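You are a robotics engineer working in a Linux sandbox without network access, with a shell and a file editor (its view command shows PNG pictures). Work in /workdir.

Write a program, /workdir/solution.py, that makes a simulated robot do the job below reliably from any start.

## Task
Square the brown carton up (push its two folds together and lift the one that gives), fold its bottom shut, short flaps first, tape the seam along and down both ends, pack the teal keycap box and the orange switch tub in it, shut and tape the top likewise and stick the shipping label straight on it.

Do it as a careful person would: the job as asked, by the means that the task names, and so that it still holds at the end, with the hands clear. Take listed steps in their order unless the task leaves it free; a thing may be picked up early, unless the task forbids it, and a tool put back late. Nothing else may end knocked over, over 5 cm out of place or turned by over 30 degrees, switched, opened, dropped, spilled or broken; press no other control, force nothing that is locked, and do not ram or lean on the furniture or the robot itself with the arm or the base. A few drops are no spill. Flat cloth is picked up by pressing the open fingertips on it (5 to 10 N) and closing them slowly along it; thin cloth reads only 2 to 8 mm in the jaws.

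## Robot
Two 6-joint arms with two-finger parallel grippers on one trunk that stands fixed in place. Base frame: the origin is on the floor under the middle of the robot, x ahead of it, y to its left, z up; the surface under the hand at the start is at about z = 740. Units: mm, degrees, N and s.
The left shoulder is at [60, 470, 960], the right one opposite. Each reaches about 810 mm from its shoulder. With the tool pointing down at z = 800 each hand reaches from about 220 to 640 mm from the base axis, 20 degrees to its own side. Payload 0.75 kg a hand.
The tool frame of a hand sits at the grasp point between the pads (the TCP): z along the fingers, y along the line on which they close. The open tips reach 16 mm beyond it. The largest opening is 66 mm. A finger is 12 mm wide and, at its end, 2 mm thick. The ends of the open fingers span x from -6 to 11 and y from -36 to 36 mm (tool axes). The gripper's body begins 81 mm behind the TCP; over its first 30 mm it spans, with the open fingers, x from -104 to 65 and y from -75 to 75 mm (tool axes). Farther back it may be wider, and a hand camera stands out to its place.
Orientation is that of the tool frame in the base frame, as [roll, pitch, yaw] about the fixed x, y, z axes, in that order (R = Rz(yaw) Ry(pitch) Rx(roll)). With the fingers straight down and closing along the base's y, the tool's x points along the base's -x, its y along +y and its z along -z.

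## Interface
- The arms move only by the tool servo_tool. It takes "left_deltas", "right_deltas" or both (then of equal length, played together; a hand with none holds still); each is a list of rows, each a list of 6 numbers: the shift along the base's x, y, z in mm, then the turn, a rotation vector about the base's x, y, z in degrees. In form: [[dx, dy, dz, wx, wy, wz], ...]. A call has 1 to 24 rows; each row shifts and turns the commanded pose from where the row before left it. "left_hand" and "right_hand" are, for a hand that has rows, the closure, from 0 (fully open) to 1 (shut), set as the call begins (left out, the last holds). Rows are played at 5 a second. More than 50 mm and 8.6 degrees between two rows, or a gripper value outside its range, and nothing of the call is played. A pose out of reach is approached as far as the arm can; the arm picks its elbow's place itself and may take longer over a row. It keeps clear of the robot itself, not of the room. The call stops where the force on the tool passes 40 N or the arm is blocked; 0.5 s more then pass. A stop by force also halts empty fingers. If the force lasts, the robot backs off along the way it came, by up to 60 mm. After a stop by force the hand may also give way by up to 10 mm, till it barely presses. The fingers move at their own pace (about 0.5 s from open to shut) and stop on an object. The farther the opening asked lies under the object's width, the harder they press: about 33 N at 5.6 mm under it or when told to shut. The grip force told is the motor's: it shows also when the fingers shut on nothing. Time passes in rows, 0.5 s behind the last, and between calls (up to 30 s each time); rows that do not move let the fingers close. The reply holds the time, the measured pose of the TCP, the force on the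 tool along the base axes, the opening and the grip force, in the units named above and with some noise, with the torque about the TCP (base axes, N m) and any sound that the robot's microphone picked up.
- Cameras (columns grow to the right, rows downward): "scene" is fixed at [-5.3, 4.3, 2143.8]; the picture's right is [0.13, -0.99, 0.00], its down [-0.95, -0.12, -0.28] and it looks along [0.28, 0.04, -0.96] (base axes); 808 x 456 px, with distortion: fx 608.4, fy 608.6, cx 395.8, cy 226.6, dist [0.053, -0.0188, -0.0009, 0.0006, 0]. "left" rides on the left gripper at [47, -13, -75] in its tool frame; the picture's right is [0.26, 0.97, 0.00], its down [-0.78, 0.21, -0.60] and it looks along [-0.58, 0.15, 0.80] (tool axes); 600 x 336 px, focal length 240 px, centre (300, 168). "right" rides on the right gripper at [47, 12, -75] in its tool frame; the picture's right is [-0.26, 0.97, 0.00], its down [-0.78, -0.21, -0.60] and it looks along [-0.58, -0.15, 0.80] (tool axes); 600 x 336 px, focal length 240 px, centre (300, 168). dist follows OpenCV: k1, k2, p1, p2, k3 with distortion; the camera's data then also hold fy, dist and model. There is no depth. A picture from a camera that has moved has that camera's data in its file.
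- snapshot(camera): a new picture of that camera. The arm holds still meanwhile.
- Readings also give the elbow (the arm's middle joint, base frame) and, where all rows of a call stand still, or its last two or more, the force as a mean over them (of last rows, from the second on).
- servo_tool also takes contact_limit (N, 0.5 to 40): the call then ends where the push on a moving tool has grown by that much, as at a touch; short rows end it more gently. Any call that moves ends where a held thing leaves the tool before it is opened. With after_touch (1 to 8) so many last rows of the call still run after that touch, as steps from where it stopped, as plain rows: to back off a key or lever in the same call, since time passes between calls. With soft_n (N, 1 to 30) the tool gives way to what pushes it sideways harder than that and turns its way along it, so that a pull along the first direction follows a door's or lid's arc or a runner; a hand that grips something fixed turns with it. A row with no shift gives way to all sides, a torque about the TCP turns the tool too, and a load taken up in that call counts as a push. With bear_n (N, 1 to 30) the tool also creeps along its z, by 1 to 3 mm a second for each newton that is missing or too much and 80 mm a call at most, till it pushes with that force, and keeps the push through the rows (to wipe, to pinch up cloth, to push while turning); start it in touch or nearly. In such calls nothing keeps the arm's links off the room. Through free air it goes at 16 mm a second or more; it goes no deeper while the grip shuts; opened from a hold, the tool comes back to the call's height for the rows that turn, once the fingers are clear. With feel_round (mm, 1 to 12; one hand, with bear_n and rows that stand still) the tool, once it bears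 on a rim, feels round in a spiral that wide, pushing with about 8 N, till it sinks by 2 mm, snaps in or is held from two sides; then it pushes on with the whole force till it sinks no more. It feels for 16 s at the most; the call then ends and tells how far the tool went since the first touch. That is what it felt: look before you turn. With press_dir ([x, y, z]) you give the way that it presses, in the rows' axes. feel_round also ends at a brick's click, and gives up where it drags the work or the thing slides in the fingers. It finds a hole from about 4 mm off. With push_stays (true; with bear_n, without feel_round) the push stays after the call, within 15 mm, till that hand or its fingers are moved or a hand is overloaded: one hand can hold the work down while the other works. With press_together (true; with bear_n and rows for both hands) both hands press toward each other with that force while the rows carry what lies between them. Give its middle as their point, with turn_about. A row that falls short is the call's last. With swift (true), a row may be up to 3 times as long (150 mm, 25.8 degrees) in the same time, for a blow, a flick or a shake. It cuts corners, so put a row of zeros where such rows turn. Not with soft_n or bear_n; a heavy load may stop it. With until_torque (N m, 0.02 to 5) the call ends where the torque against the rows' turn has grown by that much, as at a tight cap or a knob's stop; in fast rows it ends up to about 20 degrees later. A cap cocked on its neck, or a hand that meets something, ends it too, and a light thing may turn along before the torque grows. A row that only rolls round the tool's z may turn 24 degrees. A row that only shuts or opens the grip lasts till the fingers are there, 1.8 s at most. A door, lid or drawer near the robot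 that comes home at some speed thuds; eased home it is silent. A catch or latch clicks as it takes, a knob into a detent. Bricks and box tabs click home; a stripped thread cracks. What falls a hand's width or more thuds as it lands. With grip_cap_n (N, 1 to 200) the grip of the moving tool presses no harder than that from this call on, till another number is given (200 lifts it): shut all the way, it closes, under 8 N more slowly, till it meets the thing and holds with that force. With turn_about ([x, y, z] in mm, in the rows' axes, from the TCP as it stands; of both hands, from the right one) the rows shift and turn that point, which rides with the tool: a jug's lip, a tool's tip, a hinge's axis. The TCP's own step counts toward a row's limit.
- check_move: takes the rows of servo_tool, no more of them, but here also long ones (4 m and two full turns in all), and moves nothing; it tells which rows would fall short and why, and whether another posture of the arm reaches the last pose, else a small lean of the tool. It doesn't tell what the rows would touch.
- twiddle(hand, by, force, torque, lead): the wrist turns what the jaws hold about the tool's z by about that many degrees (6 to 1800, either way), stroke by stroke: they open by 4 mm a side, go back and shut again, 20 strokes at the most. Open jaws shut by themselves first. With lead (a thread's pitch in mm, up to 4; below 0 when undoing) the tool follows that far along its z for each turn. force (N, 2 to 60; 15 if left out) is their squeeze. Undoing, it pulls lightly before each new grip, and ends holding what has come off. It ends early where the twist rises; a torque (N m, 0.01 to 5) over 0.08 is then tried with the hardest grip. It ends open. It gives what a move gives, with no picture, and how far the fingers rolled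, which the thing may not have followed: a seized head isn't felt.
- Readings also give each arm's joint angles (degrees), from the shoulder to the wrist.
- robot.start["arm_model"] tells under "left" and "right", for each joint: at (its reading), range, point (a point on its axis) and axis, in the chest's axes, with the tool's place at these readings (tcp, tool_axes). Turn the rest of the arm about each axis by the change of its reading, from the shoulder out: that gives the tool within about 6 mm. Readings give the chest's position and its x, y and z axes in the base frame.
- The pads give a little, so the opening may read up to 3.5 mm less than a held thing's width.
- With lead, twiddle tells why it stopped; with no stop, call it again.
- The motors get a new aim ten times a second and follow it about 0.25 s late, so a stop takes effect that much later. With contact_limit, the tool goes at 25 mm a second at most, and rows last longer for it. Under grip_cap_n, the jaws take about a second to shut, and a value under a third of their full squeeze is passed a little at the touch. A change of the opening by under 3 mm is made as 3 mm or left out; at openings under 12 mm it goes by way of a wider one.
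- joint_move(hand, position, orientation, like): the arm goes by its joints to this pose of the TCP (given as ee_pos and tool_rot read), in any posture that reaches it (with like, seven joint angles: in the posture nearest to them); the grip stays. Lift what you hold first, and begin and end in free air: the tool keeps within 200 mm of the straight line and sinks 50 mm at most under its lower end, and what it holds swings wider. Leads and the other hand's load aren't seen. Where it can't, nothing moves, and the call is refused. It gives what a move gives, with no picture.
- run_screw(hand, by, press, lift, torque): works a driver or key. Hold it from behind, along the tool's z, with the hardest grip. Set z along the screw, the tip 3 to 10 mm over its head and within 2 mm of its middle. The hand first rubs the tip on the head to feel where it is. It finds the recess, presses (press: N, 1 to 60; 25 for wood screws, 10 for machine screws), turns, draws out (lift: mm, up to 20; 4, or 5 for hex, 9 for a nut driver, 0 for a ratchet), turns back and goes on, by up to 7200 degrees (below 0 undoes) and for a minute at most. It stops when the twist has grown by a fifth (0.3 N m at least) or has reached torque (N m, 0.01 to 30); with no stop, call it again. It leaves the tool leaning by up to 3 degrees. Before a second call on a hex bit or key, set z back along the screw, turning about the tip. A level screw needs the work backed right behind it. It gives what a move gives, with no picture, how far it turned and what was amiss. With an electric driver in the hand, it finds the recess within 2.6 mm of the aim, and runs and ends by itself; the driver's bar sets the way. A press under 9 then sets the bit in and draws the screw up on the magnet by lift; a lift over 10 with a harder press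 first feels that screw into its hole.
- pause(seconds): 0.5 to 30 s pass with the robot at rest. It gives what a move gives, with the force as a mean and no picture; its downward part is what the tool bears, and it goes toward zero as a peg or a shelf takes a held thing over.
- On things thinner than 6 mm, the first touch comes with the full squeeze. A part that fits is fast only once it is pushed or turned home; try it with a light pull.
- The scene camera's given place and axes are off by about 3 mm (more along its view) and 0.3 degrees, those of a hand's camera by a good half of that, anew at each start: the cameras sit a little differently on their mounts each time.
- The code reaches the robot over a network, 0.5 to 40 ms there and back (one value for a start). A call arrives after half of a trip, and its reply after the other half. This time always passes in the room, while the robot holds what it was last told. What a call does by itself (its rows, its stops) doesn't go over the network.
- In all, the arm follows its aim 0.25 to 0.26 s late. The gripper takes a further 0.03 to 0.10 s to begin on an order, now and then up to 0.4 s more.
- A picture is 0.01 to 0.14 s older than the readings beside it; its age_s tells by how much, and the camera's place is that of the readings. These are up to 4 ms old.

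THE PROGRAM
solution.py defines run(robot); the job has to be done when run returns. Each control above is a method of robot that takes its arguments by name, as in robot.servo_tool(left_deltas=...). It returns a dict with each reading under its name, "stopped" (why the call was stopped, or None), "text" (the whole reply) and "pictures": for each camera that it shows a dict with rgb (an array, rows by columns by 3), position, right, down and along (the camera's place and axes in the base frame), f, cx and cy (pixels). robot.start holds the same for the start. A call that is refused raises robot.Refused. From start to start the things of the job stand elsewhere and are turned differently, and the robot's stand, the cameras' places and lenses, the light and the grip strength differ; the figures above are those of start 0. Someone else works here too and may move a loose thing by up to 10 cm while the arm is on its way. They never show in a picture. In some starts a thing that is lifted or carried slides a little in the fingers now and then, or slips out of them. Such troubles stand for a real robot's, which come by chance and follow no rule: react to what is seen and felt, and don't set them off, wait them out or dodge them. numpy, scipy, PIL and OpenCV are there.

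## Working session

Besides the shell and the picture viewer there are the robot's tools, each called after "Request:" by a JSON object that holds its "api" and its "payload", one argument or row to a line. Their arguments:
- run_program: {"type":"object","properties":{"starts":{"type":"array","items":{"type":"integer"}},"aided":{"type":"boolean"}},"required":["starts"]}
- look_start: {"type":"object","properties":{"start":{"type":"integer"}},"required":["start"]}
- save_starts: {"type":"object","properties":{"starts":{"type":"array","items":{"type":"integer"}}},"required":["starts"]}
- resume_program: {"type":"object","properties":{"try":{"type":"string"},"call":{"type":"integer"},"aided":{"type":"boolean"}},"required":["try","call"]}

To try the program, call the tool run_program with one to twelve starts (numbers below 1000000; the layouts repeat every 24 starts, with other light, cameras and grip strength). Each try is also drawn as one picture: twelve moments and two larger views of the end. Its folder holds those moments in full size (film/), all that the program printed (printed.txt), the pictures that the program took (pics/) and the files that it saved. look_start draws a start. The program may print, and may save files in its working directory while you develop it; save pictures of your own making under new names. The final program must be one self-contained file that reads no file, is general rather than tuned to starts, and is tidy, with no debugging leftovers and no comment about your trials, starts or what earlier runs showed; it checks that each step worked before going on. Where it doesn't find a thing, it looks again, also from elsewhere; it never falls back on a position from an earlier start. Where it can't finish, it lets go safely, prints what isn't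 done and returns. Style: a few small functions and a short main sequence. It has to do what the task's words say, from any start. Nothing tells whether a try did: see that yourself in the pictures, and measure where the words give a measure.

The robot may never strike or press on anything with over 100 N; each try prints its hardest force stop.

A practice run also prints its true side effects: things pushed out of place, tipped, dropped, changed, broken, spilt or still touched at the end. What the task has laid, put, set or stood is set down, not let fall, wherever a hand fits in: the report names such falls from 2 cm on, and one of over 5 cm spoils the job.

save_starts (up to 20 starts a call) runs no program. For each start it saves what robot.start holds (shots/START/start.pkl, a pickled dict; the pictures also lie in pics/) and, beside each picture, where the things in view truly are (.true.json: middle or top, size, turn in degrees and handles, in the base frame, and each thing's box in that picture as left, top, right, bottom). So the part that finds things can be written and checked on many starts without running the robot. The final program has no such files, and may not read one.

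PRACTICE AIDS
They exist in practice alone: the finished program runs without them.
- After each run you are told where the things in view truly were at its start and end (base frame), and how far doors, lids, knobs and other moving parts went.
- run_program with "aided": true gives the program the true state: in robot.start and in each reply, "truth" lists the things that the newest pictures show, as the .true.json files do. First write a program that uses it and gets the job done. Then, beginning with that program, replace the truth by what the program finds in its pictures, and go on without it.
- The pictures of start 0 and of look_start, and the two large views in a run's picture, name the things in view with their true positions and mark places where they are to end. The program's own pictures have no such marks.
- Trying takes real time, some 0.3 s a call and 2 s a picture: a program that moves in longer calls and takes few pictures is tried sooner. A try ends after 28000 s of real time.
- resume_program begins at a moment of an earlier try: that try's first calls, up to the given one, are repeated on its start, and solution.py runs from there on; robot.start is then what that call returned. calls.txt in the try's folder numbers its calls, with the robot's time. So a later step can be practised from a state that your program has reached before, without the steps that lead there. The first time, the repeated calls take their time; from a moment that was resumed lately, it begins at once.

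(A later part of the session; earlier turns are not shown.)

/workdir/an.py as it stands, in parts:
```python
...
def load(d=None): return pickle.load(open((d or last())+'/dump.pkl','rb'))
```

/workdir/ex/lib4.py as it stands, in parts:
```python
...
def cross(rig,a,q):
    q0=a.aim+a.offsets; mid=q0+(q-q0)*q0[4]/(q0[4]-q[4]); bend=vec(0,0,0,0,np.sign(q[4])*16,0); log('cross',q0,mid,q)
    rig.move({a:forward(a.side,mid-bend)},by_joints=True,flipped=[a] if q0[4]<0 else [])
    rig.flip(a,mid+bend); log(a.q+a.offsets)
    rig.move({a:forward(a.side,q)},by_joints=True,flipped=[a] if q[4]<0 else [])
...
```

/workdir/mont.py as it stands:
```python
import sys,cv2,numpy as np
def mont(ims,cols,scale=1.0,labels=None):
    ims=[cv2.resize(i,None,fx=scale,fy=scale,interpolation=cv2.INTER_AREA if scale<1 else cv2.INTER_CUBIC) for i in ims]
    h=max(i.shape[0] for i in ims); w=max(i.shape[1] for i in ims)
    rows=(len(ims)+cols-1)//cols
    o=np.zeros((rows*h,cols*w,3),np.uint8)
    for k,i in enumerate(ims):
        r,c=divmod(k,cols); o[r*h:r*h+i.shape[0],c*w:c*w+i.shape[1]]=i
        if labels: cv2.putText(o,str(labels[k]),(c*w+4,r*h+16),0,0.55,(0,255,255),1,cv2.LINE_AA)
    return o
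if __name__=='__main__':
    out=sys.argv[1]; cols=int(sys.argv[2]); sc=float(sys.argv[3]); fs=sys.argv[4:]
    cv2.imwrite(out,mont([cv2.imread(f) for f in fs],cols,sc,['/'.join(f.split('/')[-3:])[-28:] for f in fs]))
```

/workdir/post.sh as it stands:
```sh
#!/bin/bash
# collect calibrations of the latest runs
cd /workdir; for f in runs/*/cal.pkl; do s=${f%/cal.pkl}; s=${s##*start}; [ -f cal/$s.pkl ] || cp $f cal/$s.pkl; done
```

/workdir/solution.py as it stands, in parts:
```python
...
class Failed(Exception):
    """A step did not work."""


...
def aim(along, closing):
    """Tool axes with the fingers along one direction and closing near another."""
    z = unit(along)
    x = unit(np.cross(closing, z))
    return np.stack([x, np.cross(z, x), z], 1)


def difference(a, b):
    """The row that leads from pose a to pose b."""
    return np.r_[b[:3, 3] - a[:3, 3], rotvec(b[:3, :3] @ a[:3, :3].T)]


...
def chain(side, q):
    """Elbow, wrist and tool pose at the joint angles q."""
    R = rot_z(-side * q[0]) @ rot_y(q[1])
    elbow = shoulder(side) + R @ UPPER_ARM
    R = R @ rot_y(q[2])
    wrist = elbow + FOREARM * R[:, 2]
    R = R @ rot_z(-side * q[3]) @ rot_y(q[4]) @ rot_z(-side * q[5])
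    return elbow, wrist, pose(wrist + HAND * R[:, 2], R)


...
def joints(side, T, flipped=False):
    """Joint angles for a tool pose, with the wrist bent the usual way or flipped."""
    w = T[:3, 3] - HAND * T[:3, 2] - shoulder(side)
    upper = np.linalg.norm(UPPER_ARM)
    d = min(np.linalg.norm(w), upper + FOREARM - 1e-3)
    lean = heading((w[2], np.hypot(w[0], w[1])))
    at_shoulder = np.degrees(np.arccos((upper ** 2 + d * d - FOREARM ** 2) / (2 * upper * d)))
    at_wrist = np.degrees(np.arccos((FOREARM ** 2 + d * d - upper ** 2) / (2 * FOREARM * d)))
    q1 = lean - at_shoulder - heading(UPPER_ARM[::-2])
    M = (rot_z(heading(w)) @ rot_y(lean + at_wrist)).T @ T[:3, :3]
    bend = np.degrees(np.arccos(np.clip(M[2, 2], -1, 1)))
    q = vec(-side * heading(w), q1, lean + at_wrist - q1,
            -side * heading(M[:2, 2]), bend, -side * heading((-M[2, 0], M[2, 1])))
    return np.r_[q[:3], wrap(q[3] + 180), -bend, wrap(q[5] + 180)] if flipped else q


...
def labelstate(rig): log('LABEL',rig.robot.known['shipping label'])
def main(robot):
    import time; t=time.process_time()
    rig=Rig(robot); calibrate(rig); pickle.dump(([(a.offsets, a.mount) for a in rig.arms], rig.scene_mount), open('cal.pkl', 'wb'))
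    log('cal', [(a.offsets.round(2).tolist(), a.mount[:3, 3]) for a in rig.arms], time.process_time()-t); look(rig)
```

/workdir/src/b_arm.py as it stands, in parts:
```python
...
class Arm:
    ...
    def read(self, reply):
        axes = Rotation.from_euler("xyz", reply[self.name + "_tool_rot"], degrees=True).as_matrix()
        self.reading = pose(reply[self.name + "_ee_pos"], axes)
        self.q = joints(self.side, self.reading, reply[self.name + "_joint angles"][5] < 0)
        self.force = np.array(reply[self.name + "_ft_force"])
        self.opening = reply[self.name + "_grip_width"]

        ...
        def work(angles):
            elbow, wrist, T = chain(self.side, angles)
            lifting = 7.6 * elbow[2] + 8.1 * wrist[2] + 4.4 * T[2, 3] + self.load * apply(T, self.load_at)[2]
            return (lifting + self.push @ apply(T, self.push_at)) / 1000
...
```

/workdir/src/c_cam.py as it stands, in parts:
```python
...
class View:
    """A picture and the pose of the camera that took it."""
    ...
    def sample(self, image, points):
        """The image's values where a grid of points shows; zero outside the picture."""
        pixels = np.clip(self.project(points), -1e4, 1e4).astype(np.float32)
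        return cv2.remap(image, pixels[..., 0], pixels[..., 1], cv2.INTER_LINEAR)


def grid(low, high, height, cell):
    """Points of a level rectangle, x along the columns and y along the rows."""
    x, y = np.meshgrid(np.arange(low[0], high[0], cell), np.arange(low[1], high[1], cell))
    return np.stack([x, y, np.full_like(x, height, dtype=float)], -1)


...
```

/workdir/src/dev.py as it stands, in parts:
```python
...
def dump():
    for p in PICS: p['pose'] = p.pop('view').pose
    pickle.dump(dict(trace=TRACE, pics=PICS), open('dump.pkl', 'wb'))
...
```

Request:
{"api": "run_program", "payload": {
  "starts": [1,2,8,13,17,21],
  "aided": true
}}

```text
start 1: the program ran to its end; ended at 94 s after 59 calls; force stops 0; side effects: none; picture: runs/066_start1/film.png
truly, at the start (base frame, mm): teal keycap box middle [372.0, -166.0, 756.0], turned 71.0 degrees; brown carton inside top [343.0, 175.0, 818.0], turned -52.0 degrees; orange switch tub middle [308.0, -17.0, 771.0], turned 157.0 degrees; shipping label middle [561.0, -129.0, 815.0], turned -72.0 degrees; brown carton back bottom flap middle [400.0, 30.0, 751.0], turned to 0.0 degrees (shut 90.0, open 0.0); brown carton left bottom flap middle [293.0, 174.0, 748.0], turned to 0.0 degrees (shut 90.0, open 0.0); brown carton front bottom flap middle [308.0, 148.0, 742.0], turned to 0.0 degrees (shut 90.0, open 0.0); brown carton left wall middle [356.0, 223.0, 748.0], turned to 2.0 degrees (shut 90.0, open 0.0); brown carton back wall middle [466.0, 82.0, 751.0], turned to 178.0 degrees (shut 90.0, open 0.0); brown carton left top flap middle [419.0, 273.0, 748.0], turned to 0.0 degrees (shut 90.0, open 0.0); label feeder middle [592.0, -118.0, 777.0], turned -72.0 degrees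; brown carton front top flap middle [440.0, 251.0, 742.0], turned to 0.0 degrees (shut 90.0, open 0.0); brown carton back top flap middle [533.0, 133.0, 751.0], turned to -0.1 degrees (shut 90.0, open 0.0)
truly, at the end (base frame, mm): teal keycap box middle [372.0, -166.0, 756.0], turned 71.0 degrees; brown carton inside top [343.0, 175.0, 818.0], turned -52.0 degrees; orange switch tub middle [308.0, -17.0, 771.0], turned 157.0 degrees; shipping label middle [561.0, -129.0, 815.0], turned -72.0 degrees; sticker roll middle [316.0, -500.0, 752.0], turned 90.0 degrees; blue tape gun middle [416.0, 515.0, 769.0], turned 5.0 degrees; brown carton left top flap middle [419.0, 273.0, 748.0], turned to 0.0 degrees (shut 90.0, open 0.0); brown carton left wall middle [356.0, 223.0, 748.0], turned to 2.0 degrees (shut 90.0, open 0.0); brown carton front top flap middle [440.0, 251.0, 742.0], turned to 0.0 degrees (shut 90.0, open 0.0); teal t-shirt middle [500.0, -755.0, 742.0], its own corners (two of the hem, then the upper outer ends) [[231.0, -586.0, 742.0], [250.0, -950.0, 743.0], [641.0, -1022.0, 743.0], [612.0, -474.0, 743.0]], the middle of its top edge [724.0, -743.0, 742.0], 100% lying open; brown carton left bottom flap middle [293.0, 174.0, 748.0], turned to 0.0 degrees (shut 90.0, open 0.0); brown carton front bottom flap middle [308.0, 148.0, 742.0], turned to 0.0 degrees (shut 90.0, open 0.0)
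truly, parts that move: brown carton back bottom flap turns from 90 (shut) to 0 (open) degrees: 0 at the start, 0 to 0 on the way, 0 at the end; brown carton left bottom flap turns from 90 (shut) to 0 (open) degrees: 0 at the start, 0 to 0 on the way, 0 at the end; brown carton front bottom flap turns from 90 (shut) to 0 (open) degrees: 0 at the start, 0 to 0 on the way, 0 at the end; brown carton left wall turns from 90 (shut) to 0 (open) degrees: 2 at the start, 2 to 2 on the way, 2 at the end; brown carton back wall turns from 90 (shut) to 0 (open) degrees: 178 at the start, 178 to 178 on the way, 178 at the end; brown carton left top flap turns from 90 (shut) to 0 (open) degrees: 0 at the start, 0 to 0 on the way, 0 at the end; brown carton front top flap turns from 90 (shut) to 0 (open) degrees: 0 at the start, 0 to 0 on the way, 0 at the end; brown carton back top flap turns from 90 (shut) to 0 (open) degrees: -0.1 at the start, -0.1 to -0.1 on the way, -0.1 at the end

start 2: the program ran to its end; ended at 93 s after 59 calls; force stops 0; side effects: none; picture: runs/066_start2/film.png
truly, at the start (base frame, mm): teal keycap box middle [480.0, 35.0, 756.0], turned -98.0 degrees; brown carton inside top [590.0, 319.0, 818.0], turned -174.0 degrees; orange switch tub middle [355.0, 76.0, 771.0], turned 87.0 degrees; shipping label middle [604.0, -105.0, 815.0], turned -90.0 degrees; brown carton back bottom flap middle [436.0, 347.0, 751.0], turned to 0.0 degrees (shut 90.0, open 0.0); blue tape gun middle [480.0, 489.0, 769.0], turned 10.0 degrees; brown carton back top flap middle [454.0, 180.0, 751.0], turned to 0.0 degrees (shut 90.0, open 0.0); brown carton back wall middle [445.0, 264.0, 751.0], turned to 178.0 degrees (shut 90.0, open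 0.0); label feeder middle [637.0, -105.0, 777.0], turned -90.0 degrees; brown carton front bottom flap middle [585.0, 363.0, 742.0], turned to 0.0 degrees (shut 90.0, open 0.0); brown carton left bottom flap middle [615.0, 363.0, 748.0], turned to 0.0 degrees (shut 90.0, open 0.0); brown carton left wall middle [624.0, 283.0, 748.0], turned to 2.0 degrees (shut 90.0, open 0.0); brown carton front top flap middle [603.0, 197.0, 742.0], turned to 0.0 degrees (shut 90.0, open 0.0); brown carton left top flap middle [633.0, 204.0, 748.0], turned to 0.0 degrees (shut 90.0, open 0.0)
truly, at the end (base frame, mm): teal keycap box middle [480.0, 35.0, 756.0], turned -98.0 degrees; brown carton inside top [590.0, 319.0, 818.0], turned -174.0 degrees; orange switch tub middle [355.0, 76.0, 771.0], turned 87.0 degrees; shipping label middle [604.0, -105.0, 815.0], turned -90.0 degrees; sticker roll middle [416.0, -500.0, 752.0], turned 90.0 degrees; brown carton back bottom flap middle [436.0, 347.0, 751.0], turned to 0.0 degrees (shut 90.0, open 0.0); blue tape gun middle [480.0, 489.0, 769.0], turned 10.0 degrees; brown carton back wall middle [445.0, 264.0, 751.0], turned to 178.0 degrees (shut 90.0, open 0.0); brown carton right top flap middle [424.0, 181.0, 744.0], turned to -0.0 degrees (shut 90.0, open 0.0); brown carton front bottom flap middle [585.0, 363.0, 742.0], turned to 0.0 degrees (shut 90.0, open 0.0); brown carton back top flap middle [454.0, 180.0, 751.0], turned to 0.0 degrees (shut 90.0, open 0.0); brown carton left bottom flap middle [615.0, 363.0, 748.0], turned to 0.0 degrees (shut 90.0, open 0.0); teal t-shirt middle [600.0, -755.0, 742.0], its own corners (two of the hem, then the upper outer ends) [[331.0, -586.0, 742.0], [350.0, -950.0, 743.0], [741.0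, -1022.0, 743.0], [712.0, -474.0, 743.0]], the middle of its top edge [824.0, -743.0, 742.0], 100% lying open
truly, parts that move: brown carton back bottom flap turns from 90 (shut) to 0 (open) degrees: 0 at the start, 0 to 0 on the way, 0 at the end; brown carton back top flap turns from 90 (shut) to 0 (open) degrees: 0 at the start, 0 to 0 on the way, 0 at the end; brown carton back wall turns from 90 (shut) to 0 (open) degrees: 178 at the start, 178 to 178 on the way, 178 at the end; brown carton front bottom flap turns from 90 (shut) to 0 (open) degrees: 0 at the start, 0 to 0 on the way, 0 at the end; brown carton left bottom flap turns from 90 (shut) to 0 (open) degrees: 0 at the start, 0 to 0 on the way, 0 at the end; brown carton left wall turns from 90 (shut) to 0 (open) degrees: 2 at the start, 2 to 2 on the way, 2 at the end; brown carton front top flap turns from 90 (shut) to 0 (open) degrees: 0 at the start, 0 to 0 on the way, 0 at the end; brown carton left top flap turns from 90 (shut) to 0 (open) degrees: 0 at the start, 0 to 0 on the way, 0 at the end

start 8: the program ran to its end; ended at 93 s after 59 calls; force stops 0; side effects: none; picture: runs/066_start8/film.png
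truly, at the start (base frame, mm): brown carton middle [399.0, 152.0, 742.0], turned 14.0 degrees; teal keycap box middle [301.0, -158.0, 756.0], turned 91.0 degrees; brown carton inside top [409.0, 113.0, 818.0], turned 14.0 degrees; orange switch tub middle [465.0, -48.0, 771.0], turned -63.0 degrees; shipping label middle [580.0, -97.0, 815.0], turned -91.0 degrees; brown carton left top flap middle [351.0, 222.0, 748.0], turned to 0.0 degrees (shut 90.0, open 0.0); brown carton left wall middle [370.0, 145.0, 748.0], turned to 2.0 degrees (shut 90.0, open 0.0); brown carton front top flap middle [380.0, 233.0, 742.0], turned to 0.0 degrees (shut 90.0, open 0.0); brown carton left bottom flap middle [389.0, 67.0, 748.0], turned to 0.0 degrees (shut 90.0, open 0.0); brown carton front bottom flap middle [419.0, 70.0, 742.0], turned to 0.0 degrees (shut 90.0, open 0.0); brown carton back top flap middle [525.0, 269.0, 751.0], turned to 0.0 degrees (shut 90.0, open 0.0); brown carton back wall middle [545.0, 187.0, 751.0], turned to 178.0 degrees (shut 90.0, open 0.0); brown carton back bottom flap middle [565.0, 106.0, 751.0], turned to 0.0 degrees (shut 90.0, open 0.0); brown carton right bottom flap middle [593.0, 117.0, 744.0], turned to -0.0 degrees (shut 90.0, open 0.0); label feeder middle [613.0, -97.0, 777.0], turned -91.0 degrees; sticker roll middle [366.0, -450.0, 752.0], turned 90.0 degrees
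truly, at the end (base frame, mm): brown carton middle [399.0, 152.0, 742.0], turned 14.0 degrees; teal keycap box middle [301.0, -158.0, 756.0], turned 91.0 degrees; brown carton inside top [409.0, 113.0, 818.0], turned 14.0 degrees; orange switch tub middle [465.0, -48.0, 771.0], turned -63.0 degrees; shipping label middle [580.0, -97.0, 815.0], turned -91.0 degrees; sticker roll middle [366.0, -450.0, 752.0], turned 90.0 degrees; brown carton left top flap middle [351.0, 222.0, 748.0], turned to 0.0 degrees (shut 90.0, open 0.0); brown carton front top flap middle [380.0, 233.0, 742.0], turned to 0.0 degrees (shut 90.0, open 0.0); blue tape gun middle [541.0, 525.0, 769.0], turned 27.0 degrees; teal t-shirt middle [550.0, -705.0, 742.0], its own corners (two of the hem, then the upper outer ends) [[281.0, -536.0, 742.0], [300.0, -900.0, 743.0], [691.0, -972.0, 743.0], [662.0, -424.0, 743.0]], the middle of its top edge [774.0, -693.0, 742.0], 100% lying open; brown carton back top flap middle [525.0, 269.0, 751.0], turned to 0.0 degrees (shut 90.0, open 0.0); brown carton left wall middle [370.0, 145.0, 748.0], turned to 2.0 degrees (shut 90.0, open 0.0)
truly, parts that move: brown carton left top flap turns from 90 (shut) to 0 (open) degrees: 0 at the start, 0 to 0 on the way, 0 at the end; brown carton left wall turns from 90 (shut) to 0 (open) degrees: 2 at the start, 2 to 2 on the way, 2 at the end; brown carton front top flap turns from 90 (shut) to 0 (open) degrees: 0 at the start, 0 to 0 on the way, 0 at the end; brown carton left bottom flap turns from 90 (shut) to 0 (open) degrees: 0 at the start, 0 to 0 on the way, 0 at the end; brown carton front bottom flap turns from 90 (shut) to 0 (open) degrees: 0 at the start, 0 to 0 on the way, 0 at the end; brown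 carton back top flap turns from 90 (shut) to 0 (open) degrees: 0 at the start, 0 to 0 on the way, 0 at the end; brown carton back wall turns from 90 (shut) to 0 (open) degrees: 178 at the start, 178 to 178 on the way, 178 at the end; brown carton back bottom flap turns from 90 (shut) to 0 (open) degrees: 0 at the start, 0 to 0 on the way, 0 at the end

start 13: the program ran to its end; ended at 93 s after 59 calls; force stops 0; side effects: none; picture: runs/066_start13/film.png
truly, at the start (base frame, mm): teal keycap box middle [337.0, -137.0, 756.0], turned -83.0 degrees; brown carton inside top [373.0, 253.0, 818.0], turned -117.0 degrees; orange switch tub middle [558.0, 171.0, 771.0], turned 93.0 degrees; shipping label middle [427.0, -118.0, 815.0], turned -75.0 degrees; brown carton back top flap middle [416.0, 64.0, 751.0], turned to 0.0 degrees (shut 90.0, open 0.0); brown carton back wall middle [341.0, 102.0, 751.0], turned to 178.0 degrees (shut 90.0, open 0.0); label feeder middle [459.0, -110.0, 777.0], turned -75.0 degrees; brown carton back bottom flap middle [266.0, 139.0, 751.0], turned to 0.0 degrees (shut 90.0, open 0.0); brown carton front top flap middle [483.0, 198.0, 742.0], turned to 0.0 degrees (shut 90.0, open 0.0); brown carton left bottom flap middle [350.0, 298.0, 748.0], turned to 0.0 degrees (shut 90.0, open 0.0); blue tape gun middle [426.0, 514.0, 769.0], turned 10.0 degrees; brown carton left wall middle [422.0, 262.0, 748.0], turned to 2.0 degrees (shut 90.0, open 0.0); brown carton front bottom flap middle [333.0, 273.0, 742.0], turned to 0.0 degrees (shut 90.0, open 0.0); brown carton left top flap middle [493.0, 227.0, 748.0], turned to 0.0 degrees (shut 90.0, open 0.0)
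truly, at the end (base frame, mm): teal keycap box middle [337.0, -137.0, 756.0], turned -83.0 degrees; brown carton inside top [373.0, 253.0, 818.0], turned -117.0 degrees; orange switch tub middle [558.0, 171.0, 771.0], turned 93.0 degrees; shipping label middle [427.0, -118.0, 815.0], turned -75.0 degrees; sticker roll middle [316.0, -500.0, 752.0], turned 90.0 degrees; blue tape gun middle [426.0, 514.0, 769.0], turned 10.0 degrees; brown carton left bottom flap middle [350.0, 298.0, 748.0], turned to 0.0 degrees (shut 90.0, open 0.0); brown carton front bottom flap middle [333.0, 273.0, 742.0], turned to 0.0 degrees (shut 90.0, open 0.0); brown carton left wall middle [422.0, 262.0, 748.0], turned to 2.0 degrees (shut 90.0, open 0.0); teal t-shirt middle [500.0, -754.0, 742.0], its own corners (two of the hem, then the upper outer ends) [[231.0, -586.0, 742.0], [251.0, -950.0, 743.0], [642.0, -1022.0, 743.0], [613.0, -474.0, 743.0]], the middle of its top edge [724.0, -743.0, 742.0], 100% lying open; brown carton left top flap middle [493.0, 227.0, 748.0], turned to 0.0 degrees (shut 90.0, open 0.0); brown carton back bottom flap middle [266.0, 139.0, 751.0], turned to 0.0 degrees (shut 90.0, open 0.0); brown carton front top flap middle [483.0, 198.0, 742.0], turned to 0.0 degrees (shut 90.0, open 0.0)
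truly, parts that move: brown carton back top flap turns from 90 (shut) to 0 (open) degrees: 0 at the start, 0 to 0 on the way, 0 at the end; brown carton back wall turns from 90 (shut) to 0 (open) degrees: 178 at the start, 178 to 178 on the way, 178 at the end; brown carton back bottom flap turns from 90 (shut) to 0 (open) degrees: 0 at the start, 0 to 0 on the way, 0 at the end; brown carton front top flap turns from 90 (shut) to 0 (open) degrees: 0 at the start, 0 to 0 on the way, 0 at the end; brown carton left bottom flap turns from 90 (shut) to 0 (open) degrees: 0 at the start, 0 to 0 on the way, 0 at the end; brown carton left wall turns from 90 (shut) to 0 (open) degrees: 2 at the start, 2 to 2 on the way, 2 at the end; brown carton front bottom flap turns from 90 (shut) to 0 (open) degrees: 0 at the start, 0 to 0 on the way, 0 at the end; brown carton left top flap turns from 90 (shut) to 0 (open) degrees: 0 at the start, 0 to 0 on the way, 0 at the end

start 17: the program ran to its end; ended at 91 s after 59 calls; force stops 0; side effects: none; picture: runs/066_start17/film.png
truly, at the start (base frame, mm): teal keycap box middle [444.0, -55.0, 756.0], turned 119.0 degrees; brown carton inside top [487.0, 404.0, 818.0], turned -116.0 degrees; orange switch tub middle [290.0, 111.0, 771.0], turned 81.0 degrees; shipping label middle [597.0, 91.0, 815.0], turned -55.0 degrees; brown carton back bottom flap middle [381.0, 289.0, 751.0], turned to 0.0 degrees (shut 90.0, open 0.0); brown carton right bottom flap middle [371.0, 260.0, 744.0], turned to -0.0 degrees (shut 90.0, open 0.0); brown carton front bottom flap middle [447.0, 423.0, 742.0], turned to 0.0 degrees (shut 90.0, open 0.0); brown carton back wall middle [456.0, 252.0, 751.0], turned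 to 178.0 degrees (shut 90.0, open 0.0); brown carton left bottom flap middle [464.0, 449.0, 748.0], turned to 0.0 degrees (shut 90.0, open 0.0); brown carton left wall middle [536.0, 413.0, 748.0], turned to 2.0 degrees (shut 90.0, open 0.0); brown carton back top flap middle [531.0, 215.0, 751.0], turned to 0.0 degrees (shut 90.0, open 0.0); brown carton right top flap middle [514.0, 189.0, 744.0], turned to -0.0 degrees (shut 90.0, open 0.0); brown carton front top flap middle [597.0, 349.0, 742.0], turned to 0.0 degrees (shut 90.0, open 0.0); brown carton left top flap middle [607.0, 378.0, 748.0], turned to 0.0 degrees (shut 90.0, open 0.0); label feeder middle [624.0, 110.0, 777.0], turned -55.0 degrees; blue tape gun middle [526.0, 642.0, 769.0], turned 1.0 degrees
truly, at the end (base frame, mm): teal keycap box middle [444.0, -55.0, 756.0], turned 119.0 degrees; brown carton inside top [487.0, 404.0, 818.0], turned -116.0 degrees; orange switch tub middle [290.0, 111.0, 771.0], turned 81.0 degrees; shipping label middle [597.0, 91.0, 815.0], turned -55.0 degrees; brown carton front bottom flap middle [447.0, 423.0, 742.0], turned to 0.0 degrees (shut 90.0, open 0.0); brown carton left bottom flap middle [464.0, 449.0, 748.0], turned to 0.0 degrees (shut 90.0, open 0.0); brown carton back bottom flap middle [381.0, 289.0, 751.0], turned to 0.0 degrees (shut 90.0, open 0.0); brown carton right bottom flap middle [371.0, 260.0, 744.0], turned to -0.0 degrees (shut 90.0, open 0.0); teal t-shirt middle [550.0, -605.0, 742.0], its own corners (two of the hem, then the upper outer ends) [[281.0, -436.0, 742.0], [300.0, -800.0, 743.0], [691.0, -872.0, 743.0], [662.0, -324.0, 743.0]], the middle of its top edge [774.0, -593.0, 742.0], 100% lying open; brown carton left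 wall middle [536.0, 413.0, 748.0], turned to 2.0 degrees (shut 90.0, open 0.0); brown carton back wall middle [456.0, 252.0, 751.0], turned to 178.0 degrees (shut 90.0, open 0.0); brown carton right wall middle [442.0, 225.0, 744.0], turned to 2.0 degrees (shut 90.0, open 0.0); blue tape gun middle [526.0, 642.0, 769.0], turned 1.0 degrees; brown carton left top flap middle [607.0, 378.0, 748.0], turned to 0.0 degrees (shut 90.0, open 0.0); brown carton front top flap middle [597.0, 349.0, 742.0], turned to 0.0 degrees (shut 90.0, open 0.0); brown carton back top flap middle [531.0, 215.0, 751.0], turned to 0.0 degrees (shut 90.0, open 0.0)
truly, parts that move: brown carton back bottom flap turns from 90 (shut) to 0 (open) degrees: 0 at the start, 0 to 0 on the way, 0 at the end; brown carton right bottom flap turns from 90 (shut) to 0 (open) degrees: -0 at the start, -0 to -0 on the way, -0 at the end; brown carton front bottom flap turns from 90 (shut) to 0 (open) degrees: 0 at the start, 0 to 0 on the way, 0 at the end; brown carton back wall turns from 90 (shut) to 0 (open) degrees: 178 at the start, 178 to 178 on the way, 178 at the end; brown carton left bottom flap turns from 90 (shut) to 0 (open) degrees: 0 at the start, 0 to 0 on the way, 0 at the end; brown carton left wall turns from 90 (shut) to 0 (open) degrees: 2 at the start, 2 to 2 on the way, 2 at the end; brown carton back top flap turns from 90 (shut) to 0 (open) degrees: 0 at the start, 0 to 0 on the way, 0 at the end; brown carton right top flap turns from 90 (shut) to 0 (open) degrees: -0 at the start, -0 to -0 on the way, -0 at the end

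start 21: the program ran to its end; ended at 93 s after 59 calls; force stops 0; side effects: none; picture: runs/066_start21/film.png
truly, at the start (base frame, mm): teal keycap box middle [306.0, -192.0, 756.0], turned -114.0 degrees; brown carton inside top [318.0, 178.0, 818.0], turned -104.0 degrees; orange switch tub middle [571.0, 59.0, 771.0], turned -167.0 degrees; shipping label middle [496.0, -121.0, 815.0], turned -106.0 degrees; brown carton left top flap middle [442.0, 178.0, 748.0], turned to 0.0 degrees (shut 90.0, open 0.0); brown carton left wall middle [364.0, 197.0, 748.0], turned to 2.0 degrees (shut 90.0, open 0.0); brown carton front top flap middle [438.0, 148.0, 742.0], turned to 0.0 degrees (shut 90.0, open 0.0); blue tape gun middle [428.0, 496.0, 769.0], turned 15.0 degrees; brown carton left bottom flap middle [286.0, 217.0, 748.0], turned to 0.0 degrees (shut 90.0, open 0.0); brown carton front bottom flap middle [275.0, 188.0, 742.0], turned to 0.0 degrees (shut 90.0, open 0.0); brown carton back wall middle [320.0, 23.0, 751.0], turned to 178.0 degrees (shut 90.0, open 0.0); carton leaflet middle [734.0, 209.0, 873.0], turned -93.0 degrees; brown carton back bottom flap middle [239.0, 43.0, 751.0], turned to 0.0 degrees (shut 90.0, open 0.0); brown carton back top flap middle [402.0, 2.0, 751.0], turned to 0.0 degrees (shut 90.0, open 0.0); label feeder middle [528.0, -130.0, 777.0], turned -106.0 degrees
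truly, at the end (base frame, mm): teal keycap box middle [306.0, -192.0, 756.0], turned -114.0 degrees; brown carton inside top [318.0, 178.0, 818.0], turned -104.0 degrees; orange switch tub middle [571.0, 59.0, 771.0], turned -167.0 degrees; shipping label middle [496.0, -121.0, 815.0], turned -106.0 degrees; sticker roll middle [316.0, -500.0, 752.0], turned 90.0 degrees; blue tape gun middle [428.0, 496.0, 769.0], turned 15.0 degrees; brown carton left bottom flap middle [286.0, 217.0, 748.0], turned to 0.0 degrees (shut 90.0, open 0.0); teal t-shirt middle [500.0, -755.0, 742.0], its own corners (two of the hem, then the upper outer ends) [[231.0, -586.0, 742.0], [250.0, -950.0, 743.0], [641.0, -1022.0, 743.0], [612.0, -474.0, 743.0]], the middle of its top edge [724.0, -743.0, 742.0], 100% lying open; brown carton left wall middle [364.0, 197.0, 748.0], turned to 2.0 degrees (shut 90.0, open 0.0); brown carton front bottom flap middle [275.0, 188.0, 742.0], turned to 0.0 degrees (shut 90.0, open 0.0); brown carton left top flap middle [442.0, 178.0, 748.0], turned to 0.0 degrees (shut 90.0, open 0.0); brown carton front top flap middle [438.0, 148.0, 742.0], turned to 0.0 degrees (shut 90.0, open 0.0)
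truly, parts that move: brown carton left top flap turns from 90 (shut) to 0 (open) degrees: 0 at the start, 0 to 0 on the way, 0 at the end; brown carton left wall turns from 90 (shut) to 0 (open) degrees: 2 at the start, 2 to 2 on the way, 2 at the end; brown carton front top flap turns from 90 (shut) to 0 (open) degrees: 0 at the start, 0 to 0 on the way, 0 at the end; brown carton left bottom flap turns from 90 (shut) to 0 (open) degrees: 0 at the start, 0 to 0 on the way, 0 at the end; brown carton front bottom flap turns from 90 (shut) to 0 (open) degrees: 0 at the start, 0 to 0 on the way, 0 at the end; brown carton back wall turns from 90 (shut) to 0 (open) degrees: 178 at the start, 178 to 178 on the way, 178 at the end; brown carton back bottom flap turns from 90 (shut) to 0 (open) degrees: 0 at the start, 0 to 0 on the way, 0 at the end; brown carton back top flap turns from 90 (shut) to 0 (open) degrees: 0 at the start, 0 to 0 on the way, 0 at the end
```

```bash
cd /workdir; ./post.sh; ls cal; cat runs/066*/log.txt | grep '^cal' | cut -c1-260; cat > t_o.py <<'E'
import pickle,glob,sys
exec(open('src/a_geom.py').read()); exec(open('src/c_cam.py').read())
from mont import mont
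np.set_printoptions(suppress=True, linewidth=200, precision=1)
def views_of(path):
    out=[]
    for p in pickle.load(open(path+'/dump.pkl','rb'))['pics']:
        v=View.__new__(View); v.rgb,v.pose,v.focal,v.centre,v.dist=p['rgb'],p['pose'],p['focal'],p['centre'],p['dist']; v.arm=None if p['cam']=='scene' else p['cam']; v.tools=p['tools']; v.truth=p['truth']; out.append(v)
    return out
if __name__=='__main__':
  o=[]
  for d in sorted(glob.glob('runs/066*')):
    V=views_of(d); G=grid((130,-520),(850,720),745,2.0)
    S=np.array([v.sample(v.rgb,G) for v in V]).astype(float); S[S.sum(-1)==0]=np.nan
    o.append(np.hstack([np.nan_to_num(x).astype(np.uint8).transpose(1,0,2)[::-1,::-1,::-1] for x in (S[0],np.nanmedian(S[1:-1],0))]))
  cv2.imwrite('v/a.png',mont(o,1,.75,[d[9:] for d in sorted(glob.glob('runs/066*'))]))
E
python3 t_o.py 2>/dev/null
```

```text
1.pkl
13.pkl
17.pkl
2.pkl
21.pkl
8.pkl
9.pkl
cal [([0.04, 0.07, 0.02, 0.68, 0.08, 0.13], array([0.7, 1. , 1.7])), ([0.44, 0.11, 0.23, -1.54, 0.31, 1.29], array([-0.9,  0.8,  0.4]))] 15.146412541
cal [([0.09, 0.25, -0.07, 0.38, -0.2, -2.61], array([ 1.3, -1.3, -2.5])), ([0.06, 0.41, -0.18, -0.8, 1.04, 2.96], array([0.7, 0.5, 0.2]))] 15.441751748999998
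cal [([1.13, 0.26, -0.03, -3.31, -1.14, 3.06], array([ 0.7,  0.3, -0.4])), ([-0.82, 0.21, -0.56, 2.38, -0.2, 0.56], array([-0.2, -1. ,  2.9]))] 12.981468899
cal [([-0.69, -0.12, -0.3, 3.42, -0.13, 1.02], array([ 0.1,  0. , -2.2])), ([-0.51, 0.16, -0.01, -0.3, 1.6, 1.49], array([ 0.1, -0.2, -3.2]))] 14.843972844
cal [([-0.76, -0.1, 0.25, 1.8, 0.42, 6.0], array([0.5, 0.7, 0.4])), ([-0.88, 0.39, -0.56, 2.03, 1.57, 2.25], array([-0.6,  1.5,  0.6]))] 14.234848576
cal [([-0.2, 0.1, 0.24, -2.46, 0.37, -0.91], array([ 1.9, -0.6, -1.3])), ([2.29, 0.5, -0.48, -3.35, -3.35, 0.83], array([ 0.1, -0.4, -2. ]))] 15.250624092
```

View /workdir/v/a.png

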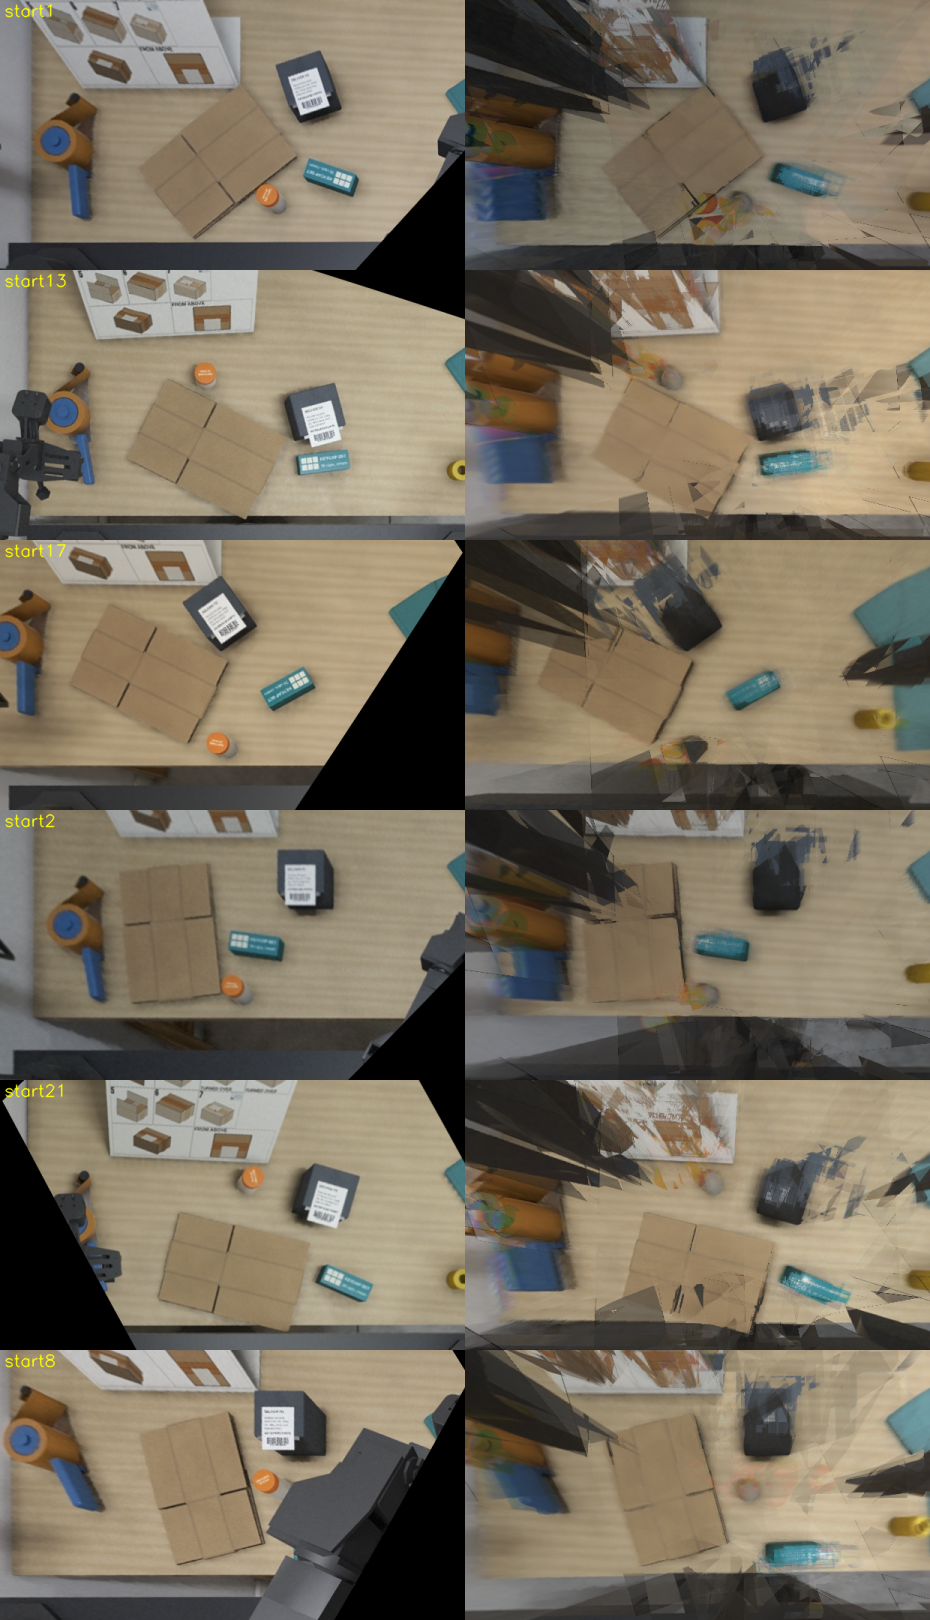

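```bash
cd /workdir; for r in 031 044 049 050 056 061 064; do echo "== $r"; python3 - <<E
import glob
s=open(glob.glob('runs/${r}_*/solution.py')[0]).read(); print(s[s.rindex('def main(robot)'):][:1500])
E
done; python3 - <<'E'
import pickle
print([ (s,[int(v) for v in pickle.load(open(f'shots/{s}/start.pkl','rb'))['pictures']['scene']['position']]) for s in range(24)])
E
```

```text
== 031
def main(robot):
    rig=devrig(robot); L,R=rig.arms
    F=wall_frame(robot); B=F@pose((15,-10,92))
    roll(rig,B,105,0,-90,75,pose((400,60,TABLE+131),F[:3,:3]@rot_x(-90))); mark(rig,'stands')
    S=stand_frame(robot,166,80); S=S@pose((-15,0,0))
    swivel(rig,S,pose((400,60,906),rot_z(35))); look(rig); mark(rig,'turned')
    fold(rig,pose((400,60,906),rot_z(35)),False,130); mark(rig,'short')
    fold(rig,stand_frame(robot,166),True,90,other=80); mark(rig,'long')

== 044
def main(robot):
    rig=devrig(robot); L,R=rig.arms; look(rig)
    S,H=X['S'],X['H']
    gun_go(rig,S,H,[(119,-18,60,-3,0),(119,-62,58,-3,0)]+[(119,-62,a,-3,0) for a in (42,36,30)]+[(150,-62,35),(160,90,10)])
    rig.move({R:shifted(R.pose,60*UP)}); park(rig,R)
    gun_back(rig,pose((480,489,740),rot_z(10))@gun_grip(-1,z=24)); look(rig); gunstate(rig)
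    rig.move({L:spy(rig,L,apply(S,(210,90,70)),apply(S,(105,0,-30)))},by_joints=True); look(rig,L)
    park(rig); look(rig); mark(rig,'taped')
    turn_over(rig,walls_frame(robot,170,30),pose((395,10,TABLE),rot_z(27))); park(rig); look(rig); mark(rig,'turned')

== 049
def main(robot):
    rig=devrig(robot); L,R=rig.arms; look(rig)
    turn_over(rig,walls_frame(robot,170,0),pose((385,10,TABLE),rot_z(0)),squeeze=11); park(rig); look(rig); mark(rig,'turned')
    log([ (n,t) for n,t in robot.known.items() if 'wall' in n or 'inside' in n or 'top flap' in n])
    swivel(rig,L,walls_frame(robot,94,0),pose((395,10,TABLE+94),rot_z(27))); park(rig); look(rig); mark(rig,'swivelled')
    spread(rig,walls_frame(robot,94,27)); park(rig); look(rig); mark(rig,'spread')

== 050
def main(robot):
    rig=devrig(robot); L,R=rig.arms; look(rig)
    S=walls_frame(robot,0,27); pack_all(rig,S); park(rig); look(rig); mark(rig,'packed')
    log([apply(inverse(walls_frame(robot,0,27)),robot.known[n]['centre']) for n in ('teal keycap box','orange switch tub')])
    S=walls_frame(robot,92,27)
    H={L:hinge(S,0,105),R:hinge(S,180,105)}; ax={}; r=48
    spot=lambda a,A,k,off=4,z=0:tip_at(on_flap(H[a],k,r+max(0,60-k)/6,0,off)+z*UP,rot(H[a][:3,1]*-.2*(min(k,100)-100))@A)
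    for a in rig.arms:
        mid=block(H[a],(-400,-300,0),(-107,300,400))
        ax[a]=best_poses(a,[[spot(a,A,k) for k in (100,150,0)]+[spot(a,A,0,25,50)] for A in leaning((10,20,28))],[carton_blocks(S,k,-38)[4:]+[mid] for k in (90,150)]+[carton_blocks(S,0,-38),[]])[0][:3,:3]
    at=lambda k,off=4,f=0,z=0:{a:(spot(a,ax[a],k,off,z),flap_force(H[a],k,f)) for a in rig.arms}
    rig.move(at(0,25,0,50),by_joints=True,grips={L:0,R:0}); rig.move(at(0,25))
    rig.follow({a:[at(k,f=4*min(1,k/30))[a] for k in np.linspace(0,150,11)] for a in rig.arms},step=10,batch=6); rig.wait(0.5); look(rig)
    rig.follow({a:[at(k,10)[a] for k in np.linspace(140,70,3)] for a in rig.arms},step=15); rig.move(at(70,10,0,80)); park(rig); look(rig); mark(rig,'over')

== 056
def main(robot):
    rig=devrig(robot); L,R=rig.arms; look(rig)
    raise_long(rig,walls_frame(robot,94,27)); park(rig); look(rig); mark(rig,'raised')
    start_long(rig,walls_frame(robot,94,27),-4); park(rig); look(rig); mark(rig,'started')
    fold_long(rig,walls_frame(robot,94,27),{L:48,R:18}); park(rig); look(rig); mark(rig,'long')

== 061
def main(robot):
    rig=devrig(robot); L,R=rig.arms; look(rig)
    S=walls_frame(robot,98,27); H=take_gun(rig); G0=X['gunT']; gun_to_start(rig,S,H); look(rig); H=grip_true(rig,H); mark(rig,'gun',S=S,H=H,G0=G0)
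    look(rig,L); rig.grip({R:66})
    for eye in ((60,-30,160),(-120,-230,140)):
        rig.move({R:spy(rig,R,apply(S,eye),apply(S,(-150,0,40)))},by_joints=True); rig.wait(.5); look(rig,R)
    park(rig,R); P=hold(rig,S,20); look(rig); mark(rig,'held',S=S,P=P,H=H,G0=G0); need(robot,'left top flap',80); need(robot,'right top flap',80)
    S=walls_frame(robot,98,27)
    gun_go(rig,S,H,[(-125,-42,-15),(-115,-42,-15,4),(-115,-20,-15,4,4),(-115,0,-15,4,4),(-112,12,-20,3,3),(-103,16,-22,4,0),(-85,12,-22,4,-6)]); look(rig); gunstate(rig)
    mark(rig,'on top',S=S,P=P,H=H,G0=G0)
    rig.move({R:shifted(P,60*UP)},step=12); rig.move({R:shifted(P,60*UP-170*S[:3,1])})
    gun_go(rig,S,H,[(-40,12,-15,1,-10),(20,12,0,1,-10),(80,12,0,1,-10)],step=10); look(rig)
    G=gun_at(apply(S,(80,0,12)),S[:3,0],0); pin(rig,S,(-50,-45,0),[block(G,(-153,-60,0),(150,60,58))]+hand_blocks(G@H)); look(rig)
    mark(rig,'far',S=S,P=P,H=H,G0=G0)
    gun_go(rig,S,H,[(100,12,15,1,-8),(118,13,35,1,-3),(130,0,55),(130,-42,60),(120,-42,60,-3),(119,-50,58,-3)]+[(119,-50,a,-3,0) for a in (42,36,30)]+[(150,-50,35),(160,90,10)]); look(rig)
    rig.move({R:shifted(R.pose,60*UP)}); park(rig,R)
    gun_back(rig,G0); look(rig); gunstate(rig); park(rig); look(rig); mark(rig,'top taped')

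== 064
def main(robot):
    rig=devrig(robot); L,R=rig.arms; look(rig); S,H,G0=X['S'],X['H'],X['G0']; H=grip_true(rig,H)
    tape(rig,S,H); gun_back(rig,G0); look(rig); gunstate(rig)
    G=gun_frame(robot); watch(rig,L,apply(G,(0,0,50)),260,(0,)); watch(rig,L,apply(G,(90,-30,50)),170,(0,)); watch(rig,L,apply(G,(60,0,30)),230,(50,),(100,)); park(rig); look(rig)
    S=walls_frame(robot,98,27); watch(rig,R,S[:3,3],260,(0,)); mark(rig,'top taped')
    H,P=take_label(rig,S); mark(rig,'label',H=H,P=P,S=S)

[(0, [-5, 4, 2143]), (1, [-162, -522, 1870]), (2, [-231, -634, 2082]), (3, [326, 269, 1782]), (4, [-258, -820, 2108]), (5, [224, -351, 1596]), (6, [-101, -224, 1651]), (7, [-218, -759, 2209]), (8, [117, -655, 1422]), (9, [-155, -821, 2195]), (10, [-206, -876, 2054]), (11, [258, -680, 1361]), (12, [90, -389, 1602]), (13, [235, 142, 1798]), (14, [67, -295, 1626]), (15, [-485, -1080, 1699]), (16, [-123, -602, 1820]), (17, [8, -412, 1865]), (18, [-4, -562, 1820]), (19, [335, -558, 1510]), (20, [343, -86, 1780]), (21, [218, 334, 1767]), (22, [-274, -870, 2074]), (23, [-212, -803, 2181])]
```

```bash
mkdir -p /workdir/s2 && cd /workdir && cat > s2/a_geom.py <<'E'
"""Square a carton up, shut and tape its bottom, pack it, shut and tape its top and label it.

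Lengths are in mm, angles in degrees and forces in N. A pose is a 4 x 4 matrix in the base frame; most of the
geometry also takes stacks of them.
"""
import itertools

import cv2
import numpy as np
from scipy.optimize import least_squares
from scipy.spatial.transform import Rotation

TABLE = 740.0
UP = np.array([0.0, 0.0, 1.0])


class Failed(Exception):
    """A step did not work."""


# ---------------------------------------------------------------- geometry

def vec(*values):
    return np.stack(np.broadcast_arrays(*values), -1).astype(float)


def norm(v):
    return np.linalg.norm(v, axis=-1)


def unit(v):
    return np.asarray(v, float) / np.expand_dims(norm(v), -1)


def sin(degrees):
    return np.sin(np.radians(degrees))


def cos(degrees):
    return np.cos(np.radians(degrees))


def arccos(value):
    return np.degrees(np.arccos(np.clip(value, -1, 1)))


def bearing(x, y):
    return np.degrees(np.arctan2(y, x))


def wrap(degrees, period=360):
    return (degrees + period / 2) % period - period / 2


def rot_about(axis, angle):
    R, i, j = np.zeros(np.shape(angle) + (3, 3)), (axis + 1) % 3, (axis + 2) % 3
    R[..., axis, axis] = 1
    R[..., i, i] = R[..., j, j] = cos(angle)
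    R[..., j, i], R[..., i, j] = sin(angle), -sin(angle)
    return R


def rot_x(angle):
    return rot_about(0, angle)


def rot_y(angle):
    return rot_about(1, angle)


def rot_z(angle):
    return rot_about(2, angle)


def rot(vector):
    return Rotation.from_rotvec(np.array(vector, float), degrees=True).as_matrix()


def pose(position=(0, 0, 0), axes=np.eye(3)):
    T = np.zeros(np.broadcast_shapes(np.shape(position)[:-1], axes.shape[:-2]) + (4, 4))
    T[..., :3, :3], T[..., :3, 3], T[..., 3, 3] = axes, position, 1
    return T


def level(x, y, yaw, z=TABLE):
    return pose(vec(x, y, z), rot_z(yaw))


def origin(T):
    return T[..., :3, 3]


def yaw_of(T):
    return bearing(T[..., 0, 0], T[..., 1, 0])


def inverse(T):
    return np.linalg.inv(T)


def apply(T, points):
    """Points given in the frame T, in the frame that T is given in."""
    stacked = T.ndim > 2 and np.ndim(points) > 1
    return np.asarray(points, float) @ T[..., :3, :3].swapaxes(-1, -2) + (T[..., None, :3, 3] if stacked else origin(T))


def shifted(T, by):
    return pose(origin(T) + by, T[..., :3, :3])


def raised(T, by):
    return shifted(T, by * UP)


def aim(along, closing):
    """Tool axes with the fingers along one direction and closing near another."""
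    z = unit(along)
    x = unit(np.cross(closing, z))
    return np.stack([x, np.cross(z, x), z], -1)


def difference(a, b):
    """The row that leads from pose a to pose b."""
    return np.r_[origin(b) - origin(a), Rotation.from_matrix(b[:3, :3] @ a[:3, :3].T).as_rotvec(degrees=True)]


def stepped(T, row):
    return pose(origin(T) + row[..., :3], rot(row[..., 3:]) @ T[:3, :3])


def combinations(*ranges):
    """Every combination of some values, as one array for each range."""
    return [values.ravel() for values in np.meshgrid(*ranges, indexing="ij")]


# ---------------------------------------------------------------- the arms' kinematics

UPPER_ARM, FOREARM, HAND = vec(59.55, 0, 300), 300.0, 199.8
LOWEST, HIGHEST = vec(-175, -30, 16, -175, -105, -175), vec(175, 70, 178, 175, 126, 175)


def shoulder(side):
    return vec(60, 470 * side, 960)


def chain(side, q):
    """Elbow, wrist and tool pose at the joint angles q."""
    q = np.moveaxis(q, -1, 0)
    R = rot_z(-side * q[0]) @ rot_y(q[1])
    elbow = shoulder(side) + R @ UPPER_ARM
    R = R @ rot_y(q[2])
    wrist = elbow + FOREARM * R[..., 2]
    R = R @ rot_z(-side * q[3]) @ rot_y(q[4]) @ rot_z(-side * q[5])
    return elbow, wrist, pose(wrist + HAND * R[..., 2], R)


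def forward(side, q):
    return chain(side, q)[2]


def joints(side, T, flipped=False):
    """Joint angles for a tool pose, with the wrist bent the usual way or flipped."""
    x, y, z = np.moveaxis(apply(T, (0, 0, -HAND)) - shoulder(side), -1, 0)
    upper, reach, lean = norm(UPPER_ARM), norm(vec(x, y, z)), bearing(z, np.hypot(x, y))
    lift = lean - arccos((upper ** 2 + reach ** 2 - FOREARM ** 2) / (2 * upper * reach)) - bearing(*UPPER_ARM[::-2])
    dip = lean + arccos((FOREARM ** 2 + reach ** 2 - upper ** 2) / (2 * FOREARM * reach))
    M = (rot_z(bearing(x, y)) @ rot_y(dip)).swapaxes(-1, -2) @ T[..., :3, :3]
    sign = -1 if flipped else 1
    return vec(-side * bearing(x, y), lift, dip - lift, -side * bearing(sign * M[..., 0, 2], sign * M[..., 1, 2]),
               sign * arccos(M[..., 2, 2]), -side * bearing(-sign * M[..., 2, 0], sign * M[..., 2, 1]))


def room(q):
    """How many degrees the joints are from their ends and from a straight wrist."""
    return np.minimum(np.minimum(q - LOWEST, HIGHEST - q).min(-1), np.abs(q[..., 4]) - 12)
E
python3 - <<'E'
import numpy as np
A={};B={}
exec(open('src/a_geom.py').read(),A); exec(open('s2/a_geom.py').read(),B)
r=np.random.default_rng(0)
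for s in (1,-1):
  for fl in (0,1):
    q=r.uniform([-60,-20,30,-150,15,-170],[80,50,130,150,100,170],(200,6)); q[:,4]*=1-2*fl
    T=B['forward'](s,q); print(np.abs(T-[A['forward'](s,x) for x in q]).max(), np.abs(B['joints'](s,T,fl)-[A['joints'](s,t,fl) for t in T]).max(), np.abs(B['joints'](s,T[0],fl)-q[0]).max())
E
python3 - <<'E'
from an import *
D=pickle.load(open('/tmp/d64.pkl','rb')); print([(i,p['cam'],p['call']) for i,p in enumerate(D['pics'])])
D=load(glob.glob('runs/061*')[0]); print([(i,p['cam'],p['call']) for i,p in enumerate(D['pics'])])
E
```

```text
0.0 7.105427357601002e-14 6.039613253960852e-14
0.0 1.7408297026122455e-13 1.4210854715202004e-14
0.0 5.684341886080802e-14 7.105427357601002e-14
0.0 1.7763568394002505e-13 1.4210854715202004e-14
[(0, 'scene', 1), (1, 'scene', 10), (2, 'scene', 12), (3, 'scene', 20), (4, 'scene', 26), (5, 'scene', 41), (6, 'scene', 52), (7, 'left', 56), (8, 'left', 59), (9, 'left', 62), (10, 'scene', 64), (11, 'right', 68), (12, 'right', 73), (13, 'right', 78), (14, 'right', 80), (15, 'scene', 82), (16, 'scene', 84), (17, 'scene', 86), (18, 'scene', 88), (19, 'right', 89)]
[(0, 'scene', 1), (1, 'left', 10), (2, 'scene', 12), (3, 'left', 13), (4, 'scene', 15), (5, 'scene', 17), (6, 'scene', 21), (7, 'scene', 23), (8, 'left', 25)]
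```

```bash
cd /workdir; sed -i 's/vec(-175, -30, 16, -175, -105, -175)/vec(-175, -104, 16, -175, -105, -175)/' s2/a_geom.py; python3 - <<'E'
from an import *
for r in sorted(glob.glob('runs/0[3-6]*9')):
    try: D=load(r)
    except Exception as e: continue
    n=[sum(p['cam']==c for p in D['pics']) for c in ('scene','left','right')]
    if n[1]+n[2]: print(r[5:8],n,end=' | ')
D=pickle.load(open('/tmp/d64.pkl','rb'))
g=lambda p:(255*(cv2.resize(p['rgb'][...,::-1],(600,336))/255.)**.7).astype(np.uint8)
o=[g(D['pics'][i]) for i in (7,8,9)]
for r in ('062','063'):
    o+=[g(p) for p in load(glob.glob('runs/%s*'%r)[0])['pics'] if p['cam']!='scene']
cv2.imwrite('v/a.png',mont(o[:9],3,1,list(range(len(o)))))
E
```

```text
030 [0, 0, 4] | 033 [10, 0, 1] | 038 [5, 1, 2] | 040 [3, 0, 2] | 042 [1, 0, 4] | 044 [5, 1, 0] | 059 [1, 0, 4] | 060 [4, 2, 0] | 061 [6, 3, 0] | 062 [6, 2, 2] | 064 [12, 3, 5] | 065 [5, 8, 2] | 
```

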